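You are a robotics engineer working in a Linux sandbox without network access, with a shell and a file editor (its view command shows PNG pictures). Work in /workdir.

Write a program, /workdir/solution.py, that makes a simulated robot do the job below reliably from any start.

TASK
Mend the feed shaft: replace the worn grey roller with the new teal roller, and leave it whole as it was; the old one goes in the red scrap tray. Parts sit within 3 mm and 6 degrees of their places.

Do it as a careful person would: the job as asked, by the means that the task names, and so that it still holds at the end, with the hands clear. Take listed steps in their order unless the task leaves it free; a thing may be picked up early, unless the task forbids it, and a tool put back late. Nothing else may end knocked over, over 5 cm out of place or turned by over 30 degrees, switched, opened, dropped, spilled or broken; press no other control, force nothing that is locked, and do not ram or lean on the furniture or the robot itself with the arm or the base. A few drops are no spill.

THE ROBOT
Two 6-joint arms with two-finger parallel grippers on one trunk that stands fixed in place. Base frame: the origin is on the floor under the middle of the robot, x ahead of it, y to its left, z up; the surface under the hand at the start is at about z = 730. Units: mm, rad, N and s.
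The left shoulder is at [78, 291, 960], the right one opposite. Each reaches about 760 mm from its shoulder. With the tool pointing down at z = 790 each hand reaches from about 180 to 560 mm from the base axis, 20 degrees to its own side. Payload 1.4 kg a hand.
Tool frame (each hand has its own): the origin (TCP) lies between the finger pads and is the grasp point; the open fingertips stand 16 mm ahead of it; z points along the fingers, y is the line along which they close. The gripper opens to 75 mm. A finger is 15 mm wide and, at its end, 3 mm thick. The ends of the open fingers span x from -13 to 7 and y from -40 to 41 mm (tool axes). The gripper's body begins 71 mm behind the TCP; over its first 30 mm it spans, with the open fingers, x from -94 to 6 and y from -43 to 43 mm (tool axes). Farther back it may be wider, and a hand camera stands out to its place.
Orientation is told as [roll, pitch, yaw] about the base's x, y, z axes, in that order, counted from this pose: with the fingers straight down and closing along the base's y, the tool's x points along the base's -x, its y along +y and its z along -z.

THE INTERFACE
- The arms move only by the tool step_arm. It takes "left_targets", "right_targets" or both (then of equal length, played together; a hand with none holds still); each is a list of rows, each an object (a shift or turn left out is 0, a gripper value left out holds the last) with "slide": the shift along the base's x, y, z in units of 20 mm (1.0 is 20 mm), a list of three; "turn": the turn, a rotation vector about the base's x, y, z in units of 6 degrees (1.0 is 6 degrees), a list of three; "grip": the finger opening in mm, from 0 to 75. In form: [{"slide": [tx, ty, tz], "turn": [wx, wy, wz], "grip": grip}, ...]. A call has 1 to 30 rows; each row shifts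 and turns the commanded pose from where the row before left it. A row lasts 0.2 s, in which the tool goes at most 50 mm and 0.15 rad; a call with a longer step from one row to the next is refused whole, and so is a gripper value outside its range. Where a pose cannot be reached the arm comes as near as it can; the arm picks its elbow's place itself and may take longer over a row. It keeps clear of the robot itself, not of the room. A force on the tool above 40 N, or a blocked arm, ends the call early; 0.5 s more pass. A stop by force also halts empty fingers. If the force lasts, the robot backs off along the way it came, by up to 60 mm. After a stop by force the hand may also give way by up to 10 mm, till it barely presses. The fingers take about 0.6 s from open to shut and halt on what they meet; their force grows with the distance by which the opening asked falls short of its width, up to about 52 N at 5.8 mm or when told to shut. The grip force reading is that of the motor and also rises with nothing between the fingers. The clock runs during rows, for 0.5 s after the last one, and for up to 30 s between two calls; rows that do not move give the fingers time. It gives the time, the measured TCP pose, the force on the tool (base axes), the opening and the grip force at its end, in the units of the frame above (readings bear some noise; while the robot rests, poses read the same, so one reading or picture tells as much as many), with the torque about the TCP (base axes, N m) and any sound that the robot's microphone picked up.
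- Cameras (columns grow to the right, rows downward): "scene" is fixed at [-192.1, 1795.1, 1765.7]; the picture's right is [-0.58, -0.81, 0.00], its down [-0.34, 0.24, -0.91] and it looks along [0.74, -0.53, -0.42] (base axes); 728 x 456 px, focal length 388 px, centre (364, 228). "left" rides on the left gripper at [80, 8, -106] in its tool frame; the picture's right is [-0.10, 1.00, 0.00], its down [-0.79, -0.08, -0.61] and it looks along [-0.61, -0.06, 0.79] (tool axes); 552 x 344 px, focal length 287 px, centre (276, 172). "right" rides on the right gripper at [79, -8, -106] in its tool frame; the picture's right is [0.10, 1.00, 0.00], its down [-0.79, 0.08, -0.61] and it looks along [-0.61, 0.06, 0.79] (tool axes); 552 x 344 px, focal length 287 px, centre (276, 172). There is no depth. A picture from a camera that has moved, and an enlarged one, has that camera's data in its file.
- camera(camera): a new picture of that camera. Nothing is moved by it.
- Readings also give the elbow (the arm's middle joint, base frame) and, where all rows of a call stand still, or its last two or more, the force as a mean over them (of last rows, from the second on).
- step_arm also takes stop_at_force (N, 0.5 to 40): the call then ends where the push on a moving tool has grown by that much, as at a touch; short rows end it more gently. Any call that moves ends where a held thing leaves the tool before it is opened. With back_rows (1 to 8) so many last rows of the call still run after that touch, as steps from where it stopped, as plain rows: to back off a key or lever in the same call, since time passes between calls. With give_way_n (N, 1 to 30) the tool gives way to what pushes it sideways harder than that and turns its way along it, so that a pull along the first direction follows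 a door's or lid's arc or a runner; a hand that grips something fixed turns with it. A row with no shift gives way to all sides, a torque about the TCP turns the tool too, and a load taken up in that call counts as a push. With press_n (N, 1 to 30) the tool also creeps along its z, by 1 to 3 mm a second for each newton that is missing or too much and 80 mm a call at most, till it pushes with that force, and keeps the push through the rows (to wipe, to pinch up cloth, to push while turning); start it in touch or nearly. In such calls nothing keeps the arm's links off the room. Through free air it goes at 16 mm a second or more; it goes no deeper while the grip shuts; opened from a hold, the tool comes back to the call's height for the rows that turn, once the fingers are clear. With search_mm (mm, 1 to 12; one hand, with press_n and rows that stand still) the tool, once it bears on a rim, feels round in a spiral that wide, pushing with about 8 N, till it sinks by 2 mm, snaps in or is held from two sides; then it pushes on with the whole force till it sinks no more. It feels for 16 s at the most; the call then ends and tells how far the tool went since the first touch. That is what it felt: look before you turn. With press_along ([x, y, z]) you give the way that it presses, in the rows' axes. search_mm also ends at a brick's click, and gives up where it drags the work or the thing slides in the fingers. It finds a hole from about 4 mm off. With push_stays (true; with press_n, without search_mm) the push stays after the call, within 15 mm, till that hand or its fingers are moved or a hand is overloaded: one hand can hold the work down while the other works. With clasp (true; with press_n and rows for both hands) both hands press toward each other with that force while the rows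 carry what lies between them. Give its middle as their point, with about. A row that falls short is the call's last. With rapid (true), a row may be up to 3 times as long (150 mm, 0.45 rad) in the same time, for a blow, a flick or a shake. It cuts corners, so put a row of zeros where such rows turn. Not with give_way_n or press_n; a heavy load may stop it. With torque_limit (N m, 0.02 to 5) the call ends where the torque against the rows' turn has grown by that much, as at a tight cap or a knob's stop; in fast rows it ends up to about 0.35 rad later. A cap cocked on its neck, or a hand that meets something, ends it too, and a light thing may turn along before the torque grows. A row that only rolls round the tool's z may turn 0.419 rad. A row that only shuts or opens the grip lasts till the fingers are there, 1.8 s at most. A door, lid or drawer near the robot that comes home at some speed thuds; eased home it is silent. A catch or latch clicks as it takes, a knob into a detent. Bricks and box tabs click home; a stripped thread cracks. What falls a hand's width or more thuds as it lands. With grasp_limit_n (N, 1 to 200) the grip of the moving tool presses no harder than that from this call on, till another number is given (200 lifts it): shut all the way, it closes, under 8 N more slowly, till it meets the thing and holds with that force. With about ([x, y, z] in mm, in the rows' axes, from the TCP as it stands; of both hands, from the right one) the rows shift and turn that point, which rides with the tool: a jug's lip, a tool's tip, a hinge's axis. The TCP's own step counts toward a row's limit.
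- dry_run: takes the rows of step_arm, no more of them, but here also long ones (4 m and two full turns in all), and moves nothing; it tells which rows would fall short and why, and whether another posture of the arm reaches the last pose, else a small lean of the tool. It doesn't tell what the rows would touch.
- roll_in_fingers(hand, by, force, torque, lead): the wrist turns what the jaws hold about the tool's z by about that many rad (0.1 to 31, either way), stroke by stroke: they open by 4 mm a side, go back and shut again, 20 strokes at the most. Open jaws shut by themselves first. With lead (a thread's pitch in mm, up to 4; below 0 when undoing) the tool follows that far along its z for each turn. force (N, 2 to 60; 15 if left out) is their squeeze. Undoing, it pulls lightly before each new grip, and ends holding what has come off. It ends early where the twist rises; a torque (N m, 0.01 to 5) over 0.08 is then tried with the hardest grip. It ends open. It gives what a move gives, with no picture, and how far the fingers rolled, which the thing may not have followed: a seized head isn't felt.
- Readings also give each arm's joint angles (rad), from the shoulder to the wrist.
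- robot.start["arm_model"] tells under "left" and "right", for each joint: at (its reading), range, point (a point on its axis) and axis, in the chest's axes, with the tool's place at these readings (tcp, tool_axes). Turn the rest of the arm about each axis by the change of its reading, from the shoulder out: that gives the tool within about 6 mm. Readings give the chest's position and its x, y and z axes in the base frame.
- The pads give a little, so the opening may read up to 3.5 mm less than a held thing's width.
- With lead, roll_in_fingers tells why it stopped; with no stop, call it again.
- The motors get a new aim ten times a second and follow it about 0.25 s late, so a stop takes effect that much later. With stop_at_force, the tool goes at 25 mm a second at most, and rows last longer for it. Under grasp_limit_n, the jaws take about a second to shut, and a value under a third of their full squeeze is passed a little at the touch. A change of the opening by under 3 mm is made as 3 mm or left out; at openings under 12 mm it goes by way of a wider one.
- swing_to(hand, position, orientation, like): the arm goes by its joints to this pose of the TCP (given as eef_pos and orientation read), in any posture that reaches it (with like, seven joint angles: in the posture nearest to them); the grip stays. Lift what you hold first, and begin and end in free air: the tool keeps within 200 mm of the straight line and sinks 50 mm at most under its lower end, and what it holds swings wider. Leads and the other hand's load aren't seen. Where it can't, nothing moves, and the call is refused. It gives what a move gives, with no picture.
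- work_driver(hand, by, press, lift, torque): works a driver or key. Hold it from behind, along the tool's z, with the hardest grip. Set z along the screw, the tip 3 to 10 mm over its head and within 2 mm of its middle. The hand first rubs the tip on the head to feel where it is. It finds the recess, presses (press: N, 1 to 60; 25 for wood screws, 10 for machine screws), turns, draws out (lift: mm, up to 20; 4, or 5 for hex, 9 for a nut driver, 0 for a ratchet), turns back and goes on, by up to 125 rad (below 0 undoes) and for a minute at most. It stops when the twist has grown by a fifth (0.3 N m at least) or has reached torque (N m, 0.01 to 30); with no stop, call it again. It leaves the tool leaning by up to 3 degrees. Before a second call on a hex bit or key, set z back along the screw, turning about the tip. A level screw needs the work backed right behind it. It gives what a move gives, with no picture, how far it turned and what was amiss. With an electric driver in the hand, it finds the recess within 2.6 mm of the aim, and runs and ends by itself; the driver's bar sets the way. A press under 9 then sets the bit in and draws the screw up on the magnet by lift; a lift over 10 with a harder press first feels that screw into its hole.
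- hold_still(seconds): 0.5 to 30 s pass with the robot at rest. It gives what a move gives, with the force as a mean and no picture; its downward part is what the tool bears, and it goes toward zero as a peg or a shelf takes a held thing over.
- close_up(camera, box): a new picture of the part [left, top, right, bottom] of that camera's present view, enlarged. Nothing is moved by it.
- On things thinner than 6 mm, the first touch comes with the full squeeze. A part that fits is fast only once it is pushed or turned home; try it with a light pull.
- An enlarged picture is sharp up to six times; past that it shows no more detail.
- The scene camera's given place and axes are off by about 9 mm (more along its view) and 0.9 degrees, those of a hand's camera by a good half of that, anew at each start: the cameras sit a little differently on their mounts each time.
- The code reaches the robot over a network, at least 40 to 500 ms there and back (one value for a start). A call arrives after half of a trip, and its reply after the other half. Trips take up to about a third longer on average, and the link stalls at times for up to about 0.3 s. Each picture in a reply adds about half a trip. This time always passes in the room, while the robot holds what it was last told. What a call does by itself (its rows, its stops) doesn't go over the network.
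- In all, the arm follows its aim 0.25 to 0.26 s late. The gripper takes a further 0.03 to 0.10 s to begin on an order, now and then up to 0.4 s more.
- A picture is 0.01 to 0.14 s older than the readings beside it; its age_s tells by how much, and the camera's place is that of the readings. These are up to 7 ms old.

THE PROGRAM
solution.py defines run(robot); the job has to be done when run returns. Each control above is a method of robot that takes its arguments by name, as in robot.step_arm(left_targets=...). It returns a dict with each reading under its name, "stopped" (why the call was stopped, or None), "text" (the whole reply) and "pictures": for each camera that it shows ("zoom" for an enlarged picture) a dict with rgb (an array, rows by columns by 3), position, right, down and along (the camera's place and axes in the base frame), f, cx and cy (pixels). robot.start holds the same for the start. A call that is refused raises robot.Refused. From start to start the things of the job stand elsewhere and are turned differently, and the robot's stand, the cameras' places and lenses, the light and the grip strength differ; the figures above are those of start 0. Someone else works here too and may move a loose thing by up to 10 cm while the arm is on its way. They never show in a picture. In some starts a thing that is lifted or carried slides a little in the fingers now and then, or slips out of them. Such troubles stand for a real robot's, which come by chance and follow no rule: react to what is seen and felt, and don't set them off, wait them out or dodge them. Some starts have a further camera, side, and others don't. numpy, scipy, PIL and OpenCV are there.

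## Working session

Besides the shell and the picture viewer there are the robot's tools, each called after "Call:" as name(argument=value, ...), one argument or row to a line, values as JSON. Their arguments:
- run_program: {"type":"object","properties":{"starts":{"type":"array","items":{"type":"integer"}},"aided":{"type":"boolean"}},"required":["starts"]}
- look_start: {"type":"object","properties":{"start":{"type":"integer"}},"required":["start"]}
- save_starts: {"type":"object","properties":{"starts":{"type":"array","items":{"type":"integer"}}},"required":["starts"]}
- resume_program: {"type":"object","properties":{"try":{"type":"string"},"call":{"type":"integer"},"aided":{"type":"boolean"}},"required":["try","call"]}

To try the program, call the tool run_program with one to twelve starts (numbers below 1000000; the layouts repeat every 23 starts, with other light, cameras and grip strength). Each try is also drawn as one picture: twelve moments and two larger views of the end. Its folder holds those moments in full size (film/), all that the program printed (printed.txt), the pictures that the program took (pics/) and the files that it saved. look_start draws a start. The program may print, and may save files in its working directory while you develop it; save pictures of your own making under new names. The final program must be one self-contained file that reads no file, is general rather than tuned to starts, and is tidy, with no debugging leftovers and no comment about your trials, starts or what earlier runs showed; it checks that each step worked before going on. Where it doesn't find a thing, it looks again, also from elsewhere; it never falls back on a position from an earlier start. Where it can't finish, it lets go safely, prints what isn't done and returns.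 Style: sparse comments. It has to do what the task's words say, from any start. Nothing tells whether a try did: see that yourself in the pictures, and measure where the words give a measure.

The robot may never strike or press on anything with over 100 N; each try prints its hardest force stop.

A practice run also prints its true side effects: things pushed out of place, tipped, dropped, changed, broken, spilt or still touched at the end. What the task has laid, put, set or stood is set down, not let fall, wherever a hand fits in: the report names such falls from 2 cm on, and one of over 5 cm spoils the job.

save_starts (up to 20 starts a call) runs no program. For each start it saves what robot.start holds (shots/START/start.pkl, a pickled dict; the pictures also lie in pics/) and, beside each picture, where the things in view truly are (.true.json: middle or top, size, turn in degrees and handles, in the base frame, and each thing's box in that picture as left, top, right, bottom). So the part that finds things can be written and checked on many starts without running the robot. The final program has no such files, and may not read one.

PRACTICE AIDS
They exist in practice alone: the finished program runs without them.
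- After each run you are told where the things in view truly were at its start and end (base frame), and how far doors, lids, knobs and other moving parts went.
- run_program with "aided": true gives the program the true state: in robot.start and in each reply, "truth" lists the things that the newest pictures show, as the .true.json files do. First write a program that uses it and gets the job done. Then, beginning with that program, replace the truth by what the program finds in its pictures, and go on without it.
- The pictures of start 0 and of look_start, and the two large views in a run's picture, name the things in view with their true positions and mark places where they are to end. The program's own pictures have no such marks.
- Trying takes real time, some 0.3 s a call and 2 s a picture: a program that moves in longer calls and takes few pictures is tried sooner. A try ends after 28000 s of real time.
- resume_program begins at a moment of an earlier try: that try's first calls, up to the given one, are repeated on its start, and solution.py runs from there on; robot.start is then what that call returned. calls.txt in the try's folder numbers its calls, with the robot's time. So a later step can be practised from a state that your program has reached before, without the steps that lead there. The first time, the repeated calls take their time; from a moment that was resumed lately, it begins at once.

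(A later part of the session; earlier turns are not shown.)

View /workdir/v/a.png

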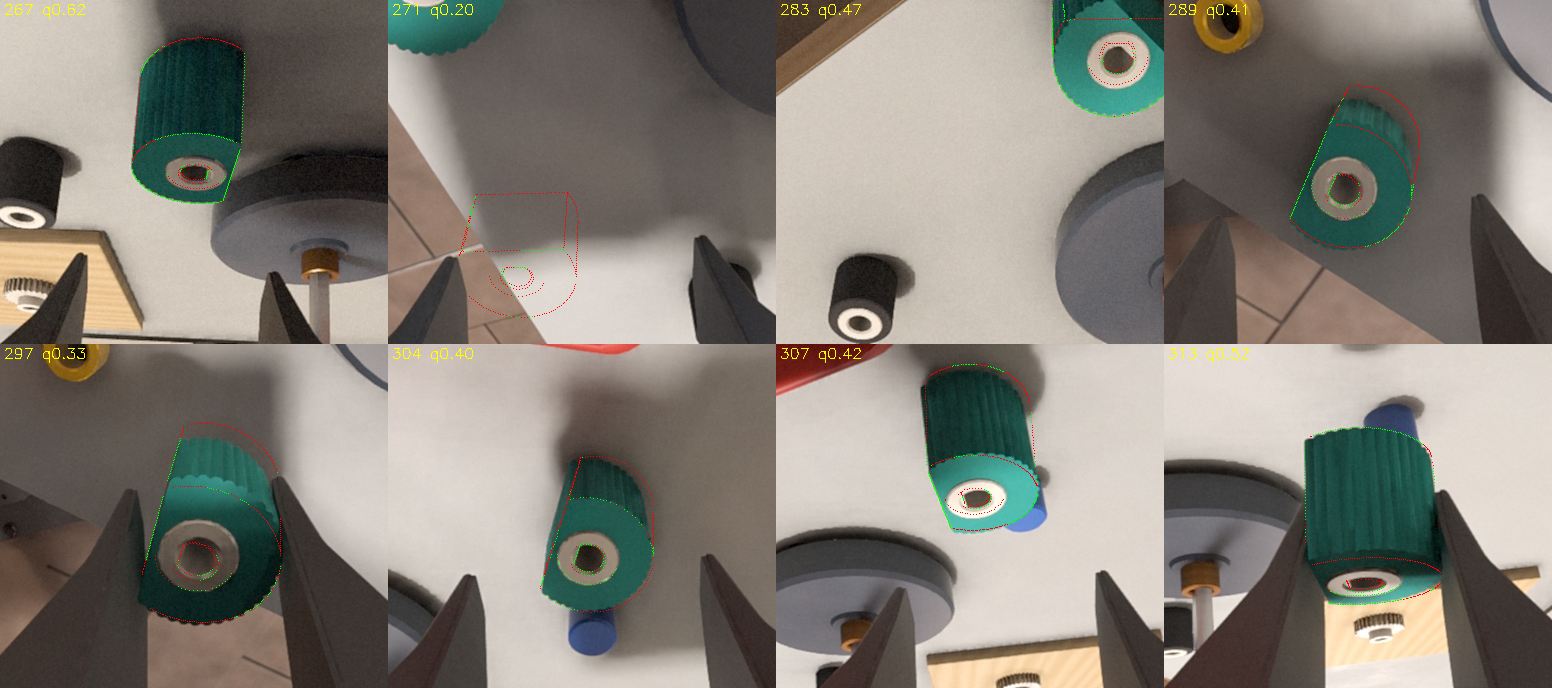

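```bash
cd /workdir && wc src/*.py && cat src/a_base.py src/b_shapes.py src/c_sight.py
```

```text
  161   665  5370 src/a_base.py
  209  1382  9962 src/b_shapes.py
  364  2382 19315 src/c_sight.py
  222  1230 11019 src/d_hand.py
  216  1271 11020 src/e_cell.py
  227  1731 13243 src/f_plan.py
  353  1648 15553 src/g_job.py
 1752 10309 85482 total
"""Replace the worn roller of the feed shaft and put the shaft together again.

World frame: the robot's base frame, with each arm's joint errors calibrated out by sight.
A part's frame has its origin at the middle of its lower end, z along its axis and x toward its flat.
"""
from collections import namedtuple
from copy import copy
from dataclasses import dataclass
from functools import cached_property, lru_cache, partial
from itertools import combinations, islice, product

import cv2
import numpy as np
from scipy.optimize import least_squares
from scipy.spatial import ConvexHull, KDTree
from scipy.spatial.transform import Rotation

TABLE = 730.0
UP = np.array([0.0, 0.0, 1.0])
CAMERA, WRIST = np.array([80, 0, -106]), np.array([0, 0, -210])  # in tool axes
JOINTS = [0, 1, 3, 4, 5, 6]
JOINT_STIFFNESS = np.array([300, 300, 300, 22, 22, 22.0])  # N m / rad
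rad = np.radians


class Trouble(Exception):
    pass


def norm(v):
    return np.sqrt(np.square(v).sum(-1))


def unit(v):
    return v / np.maximum(norm(v), 1e-9)[..., None]


def wrap(angle):
    return (angle + np.pi) % (2 * np.pi) - np.pi


def heading(angle):
    return np.array([np.cos(angle), np.sin(angle), 0.0])


def bearing(v):
    return np.arctan2(v[1], v[0])


def spin(vector):
    return cv2.Rodrigues(np.asarray(vector, float))[0]


def spin_of(matrix):
    return Rotation.from_matrix(matrix).as_rotvec()


def swing(a, b):
    """The smallest rotation that takes direction a to direction b."""
    axis = np.cross(a, b)
    return spin(unit(axis) * np.arctan2(norm(axis), a @ b))


def attitude(yaw, pitch, roll=0.0):
    """Tool axes with the fingers leaning from straight down toward yaw, then rolled about themselves."""
    return spin(UP * yaw) @ spin([0, -pitch, 0]) @ np.diag([-1.0, 1, -1]) @ spin(UP * roll)


class Pose:
    def __init__(self, p=(0, 0, 0), R=np.eye(3)):
        self.p, self.R = np.array(p, float), np.array(R, float)

    def __call__(self, points):
        return np.asarray(points, float) @ self.R.T + self.p

    def __mul__(self, other):
        return Pose(self(other.p), self.R @ other.R)

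    def __add__(self, shift):
        return Pose(self.p + shift, self.R)

    def __sub__(self, shift):
        return Pose(self.p - shift, self.R)

    @property
    def inv(self):
        return Pose(-self.p @ self.R, self.R.T)

    @property
    def axis(self):
        return self.R[:, 2]

    @property
    def yaw(self):
        return bearing(swing(self.axis, UP) @ self.R[:, 0])

    def nudged(self, x):
        """Shifted by x[:3] and turned by x[3:], both in its own axes."""
        return self * Pose(x[:3], spin(x[3:]))

    def toward(self, other, share):
        return Pose(self.p + share * (other.p - self.p), spin(share * spin_of(other.R @ self.R.T)) @ self.R)


def alike(a, b, distance, angle):
    return norm(a.p - b.p) < distance and np.trace(a.R.T @ b.R) > 1 + 2 * np.cos(angle)


def upright(p, yaw=0.0):
    return Pose(p, spin(UP * yaw))


class Arm:
    def __init__(self, model, chest):
        self.at = np.array(model["at"])[JOINTS]
        self.low, self.high = np.array(model["range"])[JOINTS].T
        self.points = chest(model["point"])[JOINTS]
        self.axes = unit(np.array(model["axis"])[JOINTS] @ chest.R.T)
        self.tool = chest * Pose(model["tcp"], Rotation.from_matrix(np.array(model["tool_axes"]).T).as_matrix())
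        self.missed = []

    def forward(self, q):
        """The tool's pose and its Jacobian."""
        link, points, axes = Pose(), [], []
        for point, axis, angle in zip(self.points, self.axes, q - self.at):
            points.append(link(point))
            axes.append(link.R @ axis)
            turn = spin(axis * angle)
            link = link * Pose(point - turn @ point, turn)
        tool = link * self.tool
        return tool, np.hstack([np.cross(axes, tool.p - points), axes]).T

    def inverse(self, goal):
        """Joint angles for a pose, and by how much they miss it."""
        q = self.at.copy()
        q[0] += self.axes[0][2] * wrap(bearing(goal.p - self.points[0]) - bearing(self.points[3] - self.points[0]))
        q[3:] = 0.7, np.pi / 2, 0
        weight = np.array([1, 1, 1, 200, 200, 200])
        for _ in range(30):
            tool, jacobian = self.forward(q)
            miss = weight * np.r_[goal.p - tool.p, spin_of(goal.R @ tool.R.T)]
            if norm(miss) < 0.02:
                break
            jacobian = jacobian * weight[:, None]
            step = np.linalg.solve(jacobian.T @ jacobian + 20 * np.eye(6), jacobian.T @ miss)
            q = np.clip(q + step * min(1, 0.5 / np.abs(step).max()), self.low, self.high)
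        return q, norm(miss)

    def meets_body(self, goal, margin=0):
        camera, wrist = goal([CAMERA, WRIST])
        return (camera[0] < 205 + margin and camera[2] < 900 + margin or goal.p[0] < 230 + margin and goal.p[2] < 870
                or norm((camera - self.points[0])[:2]) < 115 + margin and camera[2] < 1020 or wrist[0] < 110 + margin)

    def reaches(self, goal, margin=0.1):
        if (self.meets_body(goal, 200 * margin) or norm((goal(WRIST) - self.points[0])[:2]) > 530
                or any(alike(goal, pose, 40, 0.25) for pose in self.missed)):
            return False
        q, miss = self.inverse(goal)
        return miss < 1 and min((q - self.low).min(), (self.high - q).min()) > margin


# edges names the outlines to rely on: s sides, b bottom, t top, n near rim of an end, c corners of the flat, o a bore's mouth
Solid = namedtuple("Solid", "radius low high edges colour bevels flat", defaults=(None, (0, 0), np.inf))
ROUND_BORE, KEYED_BORE = Solid(4.3, 0, 0, "o"), Solid(4.3, 0, 0, "o", flat=3.3)


@dataclass(eq=False)
class Part:
    name: str
    solids: list
    seat: float  # height of its lower end above the table when on the shaft
    hold: float  # height of the fingertips on it
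    pitch: float = rad(30)
    reversible: bool = True

    def __post_init__(self):
        self.body = self.solids[0]
        self.colour = next(solid.colour for solid in self.solids if solid.colour)
        self.length = max(solid.high for solid in self.solids)
        self.middle = UP * self.length / 2
        self.flatted = self.body.flat < self.body.radius
        self.keyed = any(solid.flat < solid.radius for solid in self.solids)

    @cached_property
    def corners(self):
        return np.vstack([section(solid)[0][::5] + z * UP for solid in self.solids for z in (solid.low, solid.high)])

    def resting(self, point, axes):
        """Its pose when it touches a level surface with its middle above a point of it."""
        return Pose(point - np.r_[(axes @ self.middle)[:2], (self.corners @ axes[2]).min()], axes)

    def foot(self, pose):
        """The point below its middle, level with its lowest corner."""
        return np.r_[pose(self.middle)[:2], pose(self.corners)[:, 2].min()]

    def rests(self):
        """The ways in which it can be turned when it lies still."""
        turns = [spin(UP * yaw) for yaw in rad(np.arange(0, 360, 15))]
        ends = [np.eye(3)] + [spin([np.pi, 0, 0])] * (not self.reversible)
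        sides = [spin([0, -np.pi / 2, 0])] + [spin([0, np.pi / 2, 0])] * self.flatted
        return (turns if self.flatted else ends) + [turn @ side for side in sides for turn in turns]


def bored(solids, bore):
    return solids + [bore, bore._replace(low=solids[-1].high, high=solids[-1].high)]


def roller(name, colour):
    solids = [Solid(18, 0.5, 29.5, "sbtnc", colour, flat=10), Solid(8.4, 29.5, 30, "t", None, (0, 0.4))]
    return Part(name, bored(solids, KEYED_BORE), 30, 11, rad(36))


WORN, NEW = roller("worn grey roller", "grey"), roller("new teal roller", "teal")
SPACER = Part("spacer", bored([Solid(7.5, 0, 16, "sbt", "yellow", (0.3, 0.5))], ROUND_BORE), 60, 4)
FEED = Part("feed roller", bored([Solid(12, 0.7, 25.3, "sbt", "black", (0.9, 0.9)),
                                  Solid(8, 25.3, 26, "tn", None, (0, 0.4))], ROUND_BORE), 76, 8)
GEAR = Part("gear", bored([Solid(16.9, 0, 8, "s"), Solid(8, 8, 14, "stn", "grey", (0, 0.4))], KEYED_BORE),
            102, 2, reversible=False)
CAP = Part("cap", [Solid(8.5, 0, 14, "sbt", "blue", (0.3, 2)), ROUND_BORE], 117, 3, reversible=False)
MENDED = [NEW, SPACER, FEED, GEAR, CAP]

BOARD, BASE_TOP, SHAFT_TOP = 9.0, 18.0, 124.0
STAND = [Solid(45, 2, BASE_TOP, "st", "dark", (0, 2.5)), Solid(11, BASE_TOP, 20, ""), Solid(7.5, 20, 30, "")]

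# a finger's corners as (x, thickness, z) in tool axes
FINGER_EDGES = [[(5.3, 0, 16), (-5.4, 0, 16), (-19.5, 0, -0.6), (-34.3, 0, -26.2)],
                [(5.3, 0, 16), (5.7, 2.66, 16), (5.85, 7.57, -11.5), (5.8, 19.1, -38.6)]]
FINGER_BLOCKS = [[(6, 3, 16), (-6, 3, 16), (-20, 5, 0), (6, 8, -12), (-38, 14, -27), (6, 15, -27)],
                 [(-38, 14, -27), (6, 15, -27), (-95, 20, -49), (6, 38, -52), (-95, 38, -60)]]
TIP = np.array([5.5, 0, 16])
CAMERA_BLOCK = [(x, y, z) for x, z in ((0, -100), (0, -130), (96, -88), (96, -124)) for y in (-24, 24)]
PALM = [(x, y, z) for x in (-95, 8) for y in (-45, 45) for z in (-100, -54)]


def assembly(parts):
    """The stand with these parts on its shaft."""
    solids = [s._replace(low=s.low + part.seat, high=s.high + part.seat)
              for part in parts for s in part.solids if s.edges != "o"]
    bare = solids[-1].high if solids else STAND[-1].high
    return STAND + solids + [Solid(4, bare, SHAFT_TOP - 1.5, "st", flat=3)] * (bare < SHAFT_TOP)


def unkeyed(solids):
    """The same solids without the outlines that depend on their turn."""
    return [solid._replace(edges="") if solid.flat < solid.radius else solid for solid in solids]


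@lru_cache(None)
def section(solid):
    """Points round a solid's cross-section and the outward normals there."""
    corner = np.arccos(min(solid.flat / solid.radius, 1))
    angle = np.linspace(corner, 2 * np.pi - corner, 180)
    normals = np.c_[np.cos(angle), np.sin(angle), 0 * angle]
    rim = solid.radius * normals
    if corner:
        rim = np.vstack([rim, np.linspace(rim[-1], rim[0], 70)])
        normals = np.vstack([normals, np.tile([1.0, 0, 0], (70, 1))])
    return rim, normals


def solid_edges(solid, eye, step):
    rim, normals = section(solid)
    along = normals[:, [1, 0, 2]] * [-1, 1, 0]
    ahead = ((eye - rim) * normals).sum(1)
    facing = ahead > 0
    turning = facing != np.roll(facing, 1)
    usable = np.arange(len(rim)) % max(1, round(step * 29 / solid.radius)) == 0
    if solid.edges == "o":
        out = UP if solid.high else -UP
        above = eye @ out - solid.high
        usable &= above > 0.2 * norm(eye)
        key = norm(rim) < solid.radius - 0.01
        mouth, sunk = usable & ~key, usable & (key | (above > ahead))
        points = np.vstack([(rim + 0.7 * normals)[mouth], (rim - 0.7 * out)[sunk]]) + solid.high * UP
        return points, np.vstack([along[mouth], along[sunk]])
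    usable[(np.flatnonzero(turning)[:, None] + np.arange(-4, 4)) % len(rim)] = False
    lines = turning & ("s" in solid.edges)
    if "c" in solid.edges:
        lines[[0, 180]] |= facing[[0, 180]]
    low, high = solid.low + solid.bevels[0] + 0.7, solid.high - solid.bevels[1] - 0.7
    points = [(rim[lines, None] + np.arange(low, high, step)[:, None] * UP).reshape(-1, 3)]
    tangents = [np.tile(UP, (len(points[0]), 1))]
    for mark, height, sign, bevel in zip("bt", (solid.low, solid.high), (-1, 1), solid.bevels):
        above = sign * (eye[2] - height)
        keep = usable & (mark in solid.edges) & ((facing != (above > 0)) | (above > 0) & ("n" in solid.edges))
        inner = ((ahead + above > 0) != (above > 0))[:, None]
        points.append((rim + height * UP - bevel * np.where(inner, normals, sign * UP))[keep])
        tangents.append(along[keep])
    return np.vstack(points), np.vstack(tangents)


def in_sight(points, eye, solid, solids):
    """Which points of one solid the others leave visible."""
    others = [other[:3] for other in solids if other is not solid and "o" not in (solid.edges, other.edges)]
    radius, low, high = np.reshape(others, (-1, 3)).T[..., None]
    way = eye - points
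    ends = (np.array([low + 0.3, high - 0.3]) - points[:, 2]) / (way[:, 2] + 1e-9)
    first, last = np.maximum(ends.min(0), 0), ends.max(0)
    nearest = -(points * way)[:, :2].sum(1) / (way[:, :2] ** 2).sum(1)
    at = points[:, :2] + np.clip(nearest, first, np.maximum(first, last))[..., None] * way[:, :2]
    return ~((last > first) & (norm(at) < radius + 0.5)).any(0)


def outline(solids, eye, step):
    """Points on the visible edges of stacked cylinders, and the tangents there."""
    points, tangents = [np.zeros((0, 3))], [np.zeros((0, 3))]
    for solid in solids:
        if solid.edges:
            marks, along = solid_edges(solid, eye, step)
            seen = in_sight(marks, eye, solid, solids)
            points.append(marks[seen])
            tangents.append(along[seen])
    return np.vstack(points), np.vstack(tangents)


def patches(solids, eye):
    """For each coloured solid, its colour and visible points on its surface."""
    for solid in solids:
        if solid.colour:
            radius = min(solid.radius, solid.flat)
            ring = radius * np.array([heading(bearing(eye) + a) for a in (-0.6, 0, 0.6, -1.6, 1.6)])
            points = np.vstack([ring[:3] + UP * (solid.low + k * (solid.high - solid.low)) for k in (0.3, 0.7)]
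                               + [0.85 * ring + UP * solid.high])
            points = points[in_sight(points, eye, solid, solids)]
            if len(points):
                yield solid.colour, points


def finger_outline(gap, eye, step):
    points, tangents = [], []
    for side in (-1, 1):
        for corners in FINGER_EDGES[int(side * eye[1] > gap / 2 - 8):]:
            corners = (np.array(corners) + [0, gap / 2, 0]) * [1, side, 1]
            for a, b in zip(corners, corners[1:]):
                share = np.linspace(0.15, 0.85, 2 + int(norm(b - a) / 3))[:, None]
                points.append(a + share * (b - a))
                tangents.append(unit(b - a) + 0 * share)
    return np.vstack(points), np.vstack(tangents)


def gripper_corners(gap):
    blocks = [np.array(CAMERA_BLOCK), np.array(PALM) * [1, 1 + gap / 112, 1]]
    for block in map(np.array, FINGER_BLOCKS):
        block = np.vstack([block, block * [1, 0, 1]]) + [0, gap / 2, 0]
        blocks += [block, block * [1, -1, 1]]
    return blocks


def gripper_blocks(pose, gap):
    """The gripper as convex blocks, its camera first, each given by its bounding planes."""
    return [ConvexHull(pose(block)).equations for block in gripper_corners(gap)]


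@lru_cache(None)
def gripper_points(gap):
    points = [a + share * (b - a) for block in gripper_corners(gap) for a, b in combinations(block, 2)
< truncated lines 366-468 >
..."""
        pixels, normals = self.project(points), self.normals(points, tangents)
        steps = np.arange(-reach - 1, reach + 1.01, 0.5)
        line = pixels[:, None] + steps[:, None] * normals[:, None]
        beside = 2 * normals[:, None, ::-1] * [-1, 1]
        light = sum(self.sample(self.light, line + k * beside) for k in (-1, 0, 1)) / 3
        slope, steps = norm(light[:, 2:] - light[:, :-2]), steps[1:-1]
        best = np.argmax(slope * np.exp(-0.8 * (steps / reach) ** 2), 1).clip(1, len(steps) - 2)
        before, peak, after = (slope[np.arange(len(best)), best + k] for k in (-1, 0, 1))
        offset = steps[best] + 0.5 * np.clip((before - after) / np.minimum(before - 2 * peak + after, -1e-6) / 2, -1, 1)
        level = light[np.arange(len(best)), best + 1].mean(-1)
        return pixels + offset[:, None] * normals, normals, peak ** 2 / (peak ** 2 + 2 + 0.5 * level)


def seen_edges(view, shape, pose, step):
    eye = pose.inv(view.camera.p)
    points, tangents = shape(eye, step) if callable(shape) else outline(shape, eye, step)
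    seen = view.shows(pose(points))
    return points[seen], tangents[seen], seen.sum() / max(len(seen), 1)


def match(view, shape, pose, shifts=np.zeros((1, 3))):
    """How well the outline lies on the picture's edges for each shift of the pose."""
    points, tangents, _ = seen_edges(view, shape, pose, 5 * view.grain(pose.p))
    if len(points) < 6:
        return np.zeros(len(shifts))
    points = pose(points)
    normals = view.normals(points, tangents @ pose.R.T)
    way = np.round(np.arctan2(normals[:, 1], normals[:, 0]) * 8 / np.pi).astype(int) % 8
    local, scores = np.float32(view.camera.inv(points).T[:, None]), []
    (column, row), rows = (view.centre + 1).tolist(), int(view.size[1]) + 2
    for some in np.array_split(np.float32(shifts @ view.camera.R), 1 + len(shifts) // 400):
        x, y, z = local + some.T[..., None]
        scale = float(view.focal) / np.maximum(z, 1)
        y = np.clip(y * scale + row, 0, rows - 1) + np.float32(way * rows)
        scores.append(cv2.remap(view.slopes.reshape(8 * rows, -1), x * scale + column, y, cv2.INTER_NEAREST).mean(1))
    return np.concatenate(scores) / 255


def grid(*spans):
    """All combinations of values from -reach to reach, for each (reach, step)."""
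    axes = [np.arange(-int(reach / step), int(reach / step) + 1) * step for reach, step in spans]
    return np.stack(np.meshgrid(*axes, indexing="ij"), -1).reshape(-1, len(axes))


def hunt(view, shape, pose, reach, lean=0.0, middle=0.0):
    """The best match within reach of the pose, leaning by up to lean about a point at height middle."""
    pivot = pose(UP * middle)
    sight = swing(view.camera.axis, unit(pivot - view.camera.p)) @ view.camera.R
    step = 2 * view.grain(pivot)
    shifts = grid((reach, step), (reach, step), (min(reach, 14), 0.035 * norm(pivot - view.camera.p))) @ sight.T
    best = (-1, pose)
    for turn in grid((lean, 0.06), (0, 1), (lean, 0.03)) @ sight.T:
        leaning = Pose(pivot, spin(turn) @ pose.R) * Pose(-UP * middle)
        scores = match(view, shape, leaning, shifts)
        if scores.max() > best[0]:
            best = scores.max(), leaning + shifts[scores.argmax()]
    return best[1]


Fit = namedtuple("Fit", "pose quality share count")


def fit(views, shape, pose, spread, reaches=(6, 4, 3, 2.5), prior=None, hinge=np.zeros(3)):
    """Refines a pose on the edges.

    spread is its doubt about the prior as (level, height, lean, turn); about the hinge it may swing freely.
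    """
    prior = pose if prior is None else prior
    doubts = np.vstack([np.diag(np.array(spread, float)[[0, 0, 1, 2, 2, 3]]), np.r_[0, 0, 0, 0.15 * hinge]])
    doubts = doubts @ np.kron(np.eye(2), prior.R)
    stiffness = np.linalg.inv(doubts.T @ doubts)
    for reach in reaches:
        marks, shares = [], []
        for view in views:
            points, tangents, share = seen_edges(view, shape, pose, 3 * view.grain(pose.p))
            shares.append(share)
            if len(points):
                marks.append((view, points, *view.edges(pose(points), tangents @ pose.R.T, reach)))
        if not marks:
            return Fit(pose, 0.0, 0.0, 0)
        clear = np.concatenate([mark[4] for mark in marks])
        for _ in range(3):
            misses, slopes = [], []
            for view, points, pixels, normals, _ in marks:
                local = (view.camera.inv * pose)(points)
                pull = np.c_[normals, -(normals * local[:, :2]).sum(1) / local[:, 2]] * view.focal / local[:, 2:]
                pull = pull @ view.camera.R.T @ pose.R
                misses.append(((view.project(pose(points)) - pixels) * normals).sum(1))
                slopes.append(np.c_[pull, np.cross(points, pull)])
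            miss, slope = np.concatenate(misses), np.vstack(slopes)
            weighted = slope.T * clear / (1 + (3.5 * miss / reach) ** 2) ** 2
            away = prior.inv * pose
            pose = pose.nudged(-np.linalg.solve(weighted @ slope + stiffness,
                                                weighted @ miss + stiffness @ np.r_[away.p, spin_of(away.R)]))
    return Fit(pose, np.mean((np.abs(miss) < 1) & (clear > 0.3)), max(shares), len(miss))


def colour_share(view, solids, pose, shifts=np.zeros((1, 3))):
    """How much of the solids shows their colours, for each shift of the pose."""
    shares = []
    for colour, points in patches(solids, pose.inv(view.camera.p)):
        points = pose(points)
        points = points[view.shows(points)] if len(shifts) == 1 else points
        if len(points):
            shares.append(view.sample(view.colours[colour], view.project(points + shifts[:, None])).mean(1))
    return np.mean(shares, 0) if shares else np.zeros(len(shifts))


def track(view, solids, pose, reach, spread, lean=0.0):
    """The pose of a thing that is expected within reach of a pose, or None if it isn't there."""
    middle = max(solid.high for solid in solids) / 2
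    found = fit([view], solids, hunt(view, solids, pose, reach, lean, middle), spread, prior=pose)
    there = found.quality > 0.4 and found.share > 0.3 and colour_share(view, solids, found.pose)[0] > 0.55
    return found.pose if there else None


def search(views, solids, centre, reach, count=4):
    """The likeliest places within reach (x, y) of centre for a thing that stands at centre's height."""
    found = []
    for view, offset in product(views, grid((reach[0] + 30, 60), (reach[1] + 30, 60), (0, 1))):
        pose = Pose(centre + offset)
        if view.grain(pose.p) < 0.1:
            continue
        step = max(1.5, 1.3 * view.grain(pose.p))
        shifts = grid((31, step), (31, step), (0, 1))
        shifts = shifts[view.shows(pose.p + shifts + UP * solids[0].high / 2)]
        shares = colour_share(view, solids, pose, shifts) if len(shifts) > 1 else np.zeros(1)
        if shares.max() > 0.4:
            scores = shares * (0.15 + match(view, solids, pose, shifts))
            found.append((scores.max(), pose.p + shifts[scores.argmax()]))
    places = []
    for _, place in sorted(found, key=lambda item: -item[0]):
        if all(norm(place - other) > 30 for other in places):
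            places.append(place)
    return places[:count]


def likely_places(views, part, cells, weights, count=5):
    """The cells of a level grid, 3 mm apart, where the views agree that something like the part lies."""
    maps = []
    for view in views:
        signs = view.sample(view.oddness * view.colours[part.colour], view.project(cells))
        signs = cv2.GaussianBlur(signs, (0, 0), part.body.radius / 6)
        maps.append(np.ma.array(signs, mask=~view.shows(cells, margin=3)))
    maps = np.ma.array(maps)
    scores = (np.ma.median(maps, 0) * np.where(maps.count(0) > 1, 1, 0.4)).filled(0) * weights
    places = []
    while len(places) < count and scores.max() > 0.02:
        places.append(cells.reshape(-1, 3)[scores.argmax()])
        scores[norm(cells - places[-1]) < 32] = 0
    return places


def blob(view, colour, point):
    """The pixels of the patch of a colour that best combines size and nearness to a point."""
    mask = cv2.morphologyEx(view.colours[colour], cv2.MORPH_OPEN, np.ones((3, 3), np.uint8))
    count, labels, stats, centres = cv2.connectedComponentsWithStats(mask)
    if count < 2:
        return None
    away = norm(centres[1:] - view.project(point)) * view.grain(point)
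    return np.argwhere(labels == 1 + np.argmax(stats[1:, cv2.CC_STAT_AREA] / (1 + (away / 30) ** 2)))[:, ::-1]


def poses_by_silhouette(views, part, centre, count=8):
    """Poses, upright or not, whose silhouettes agree best with the part's coloured patches."""
    rim = section(part.body)[0][::5]
    corners = np.vstack([rim + UP * (z - part.length / 2) for z in (part.body.low, part.body.high)])
    leans = [spin(UP * 0)] + [spin(heading(way) * lean) for lean in rad(np.arange(10, 91, 10))
                              for way in rad(np.arange(0, 360, 15))]
    turns = [spin(UP * yaw) for yaw in rad(np.arange(0, 360, 15 if part.flatted else 360))]
    axes = np.array([lean @ turn for lean in leans for turn in turns])
    ways = np.array([heading(angle)[:2] for angle in rad(np.arange(0, 360, 15))])
    for _ in range(2):
        misses, slopes = [], []
        for view in views:
            pixels = blob(view, part.colour, centre)
            if pixels is None:
                return []
            drawn = view.project(corners @ axes.transpose(0, 2, 1) + centre)
            misses.append(((pixels @ ways.T).max(0) - (drawn @ ways.T).max(1)) * view.grain(centre))
            slopes.append(ways @ (view.project(centre + np.eye(3)) - view.project(centre)).T * view.grain(centre))
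        miss, slope = np.hstack(misses), np.vstack(slopes)
        centres = centre + miss @ np.linalg.pinv(slope).T
        order = np.argsort(np.abs(miss - (centres - centre) @ slope.T).mean(1))
        centre = centres[order[0]]
    chosen = []
    for index in order[:400]:
        if all(np.trace(axes[index].T @ axes[other]) < 2.85 for other in chosen):
            chosen.append(index)
    return [Pose(centres[index], axes[index]) * Pose(-part.middle) for index in chosen[:count]]


def agree(views, part, poses, lean):
    """Fits one pose to several views, each of which has placed the part a little differently."""
    middles = np.array([fit([view], part.solids, pose, (6, 3, 0.02, 0.1)).pose(part.middle)
                        for view, pose in zip(views, poses)])
    rays = unit(middles - [view.camera.p for view in views])
    across = np.eye(3) - rays[:, :, None] * rays[:, None]
    middle = np.linalg.solve(across.sum(0) + 0.01 * np.eye(3),
                             np.einsum("nij,nj->i", across, middles) + 0.01 * middles.mean(0))
    misses = np.einsum("nij,nj->ni", across, middle - middles)
    views = [view.shifted(miss) for view, miss in zip(views, misses)]
    found = fit(views, part.solids, Pose(middle, poses[0].R) * Pose(-part.middle), (3, 3, lean, 0.15))
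    shares = [colour_share(view, part.solids, found.pose)[0] for view in views]
    return found if norm(misses).max() < 5 and np.mean(shares) > 0.45 else None


def recognise(views, part, point):
    """The pose of a part that lies near a point in any way, or None."""
    guesses = []
    for axes in part.rests():
        poses = [hunt(view, part.solids, Pose(point, axes) * Pose(-part.middle), 20) for view in views]
        guesses.append((sum(match(view, part.solids, pose)[0] for view, pose in zip(views, poses)), poses))
    fits = [(agree(views, part, poses, 0.003), 0.25) for _, poses in sorted(guesses, key=lambda g: -g[0])[:8]]
    if part.colour != "grey":
        for pose in poses_by_silhouette(views, part, point):
            fits.append((agree(views, part, [hunt(view, part.solids, pose, 3) for view in views], 0.15), 0.33))
    fits = [(found.count * (found.quality - doubt), found.pose) for found, doubt in fits if found and found.quality > 0.42]
    return max(fits, key=lambda item: item[0])[1] if fits else None


def best_turn(views, solids, poses):
    """The turn about its axis that best fits a keyed thing, given its pose in each view."""
    turns = rad(np.arange(0, 360, 5))
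    scores = [sum(match(view, solids, pose * upright(UP * 0, turn))[0] for view, pose in zip(views, poses)) for turn in turns]
    return turns[np.argmax(scores)]


def inside(mask):
    """How many cells deep each cell lies in a mask; negative outside it."""
    depths = [cv2.distanceTransform(np.uint8(side), cv2.DIST_L2, 5) for side in (np.pad(mask, 1), ~np.pad(mask, 1))]
    return (depths[0] - depths[1])[1:-1, 1:-1]


class TableMap:
    """Where there is bare table, and where the wooden board lies."""
    REACH, STEP = (360, 520), 4
    WOOD = (0.16, -0.27)  # its red and blue against green, relative to the table's

    def __init__(self, views, stand):
        self.centre = stand.p
        shape = [2 * reach // self.STEP + 1 for reach in self.REACH]
        cells = (grid(*[(reach, self.STEP) for reach in self.REACH], (0, 1)) + stand.p).reshape(*shape, 3)
        apart = norm(cells - stand.p)
        looks, bare, wood = np.zeros([3, *shape])
        for view in views:
            steep = unit(cells - view.camera.p)[..., 2] < -0.3
            seen = view.shows(cells, margin=4) & (apart > 62) & steep
            pixels = view.project(cells)
            logs = np.log(view.sample(view.smooth, pixels) + 12)
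            tint = logs[..., ::2] - logs[..., 1:2]
            sample = tint[seen & (apart < 220) & (norm(tint) < 0.2)]
            if len(sample) > 200:
                tint -= np.median(sample, 0)
                looks += seen
                bare += seen & (norm(tint) < 0.15) & (view.sample(view.slopes.max(0)[1:-1, 1:-1], pixels) < 140)
                wood += seen & (norm(tint - self.WOOD) < 0.1)
        labels = cv2.connectedComponents(np.uint8((bare > 0.6 * looks) | (apart <= 70)), connectivity=4)[1]
        self.room = self.STEP * inside(labels == labels[shape[0] // 2, shape[1] // 2])
        self.board = self.STEP * inside(self.board_in(wood > 0.5 * looks))

    def board_in(self, mask):
        """The mask's biggest patch with its gaps filled, if it is about as big as the board."""
        mask = cv2.morphologyEx(np.uint8(mask), cv2.MORPH_OPEN, np.ones((4, 4), np.uint8))
        contours, filled = cv2.findContours(mask, cv2.RETR_EXTERNAL, cv2.CHAIN_APPROX_SIMPLE)[0], 0 * mask
        for patch in sorted(contours, key=cv2.contourArea)[-1:]:
            if 10000 < cv2.contourArea(cv2.convexHull(patch)) * self.STEP ** 2 < 42000:
                cv2.fillConvexPoly(filled, cv2.convexHull(patch), 1)
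        return filled > 0

    def at(self, points):
        """How far points lie inside the bare table and inside the board."""
        index = np.round(((points - self.centre)[..., :2] + self.REACH) / self.STEP).astype(int)
        index = tuple(np.clip(index, 0, np.array(self.room.shape) - 1).T)
        return self.room[index], self.board[index]
```

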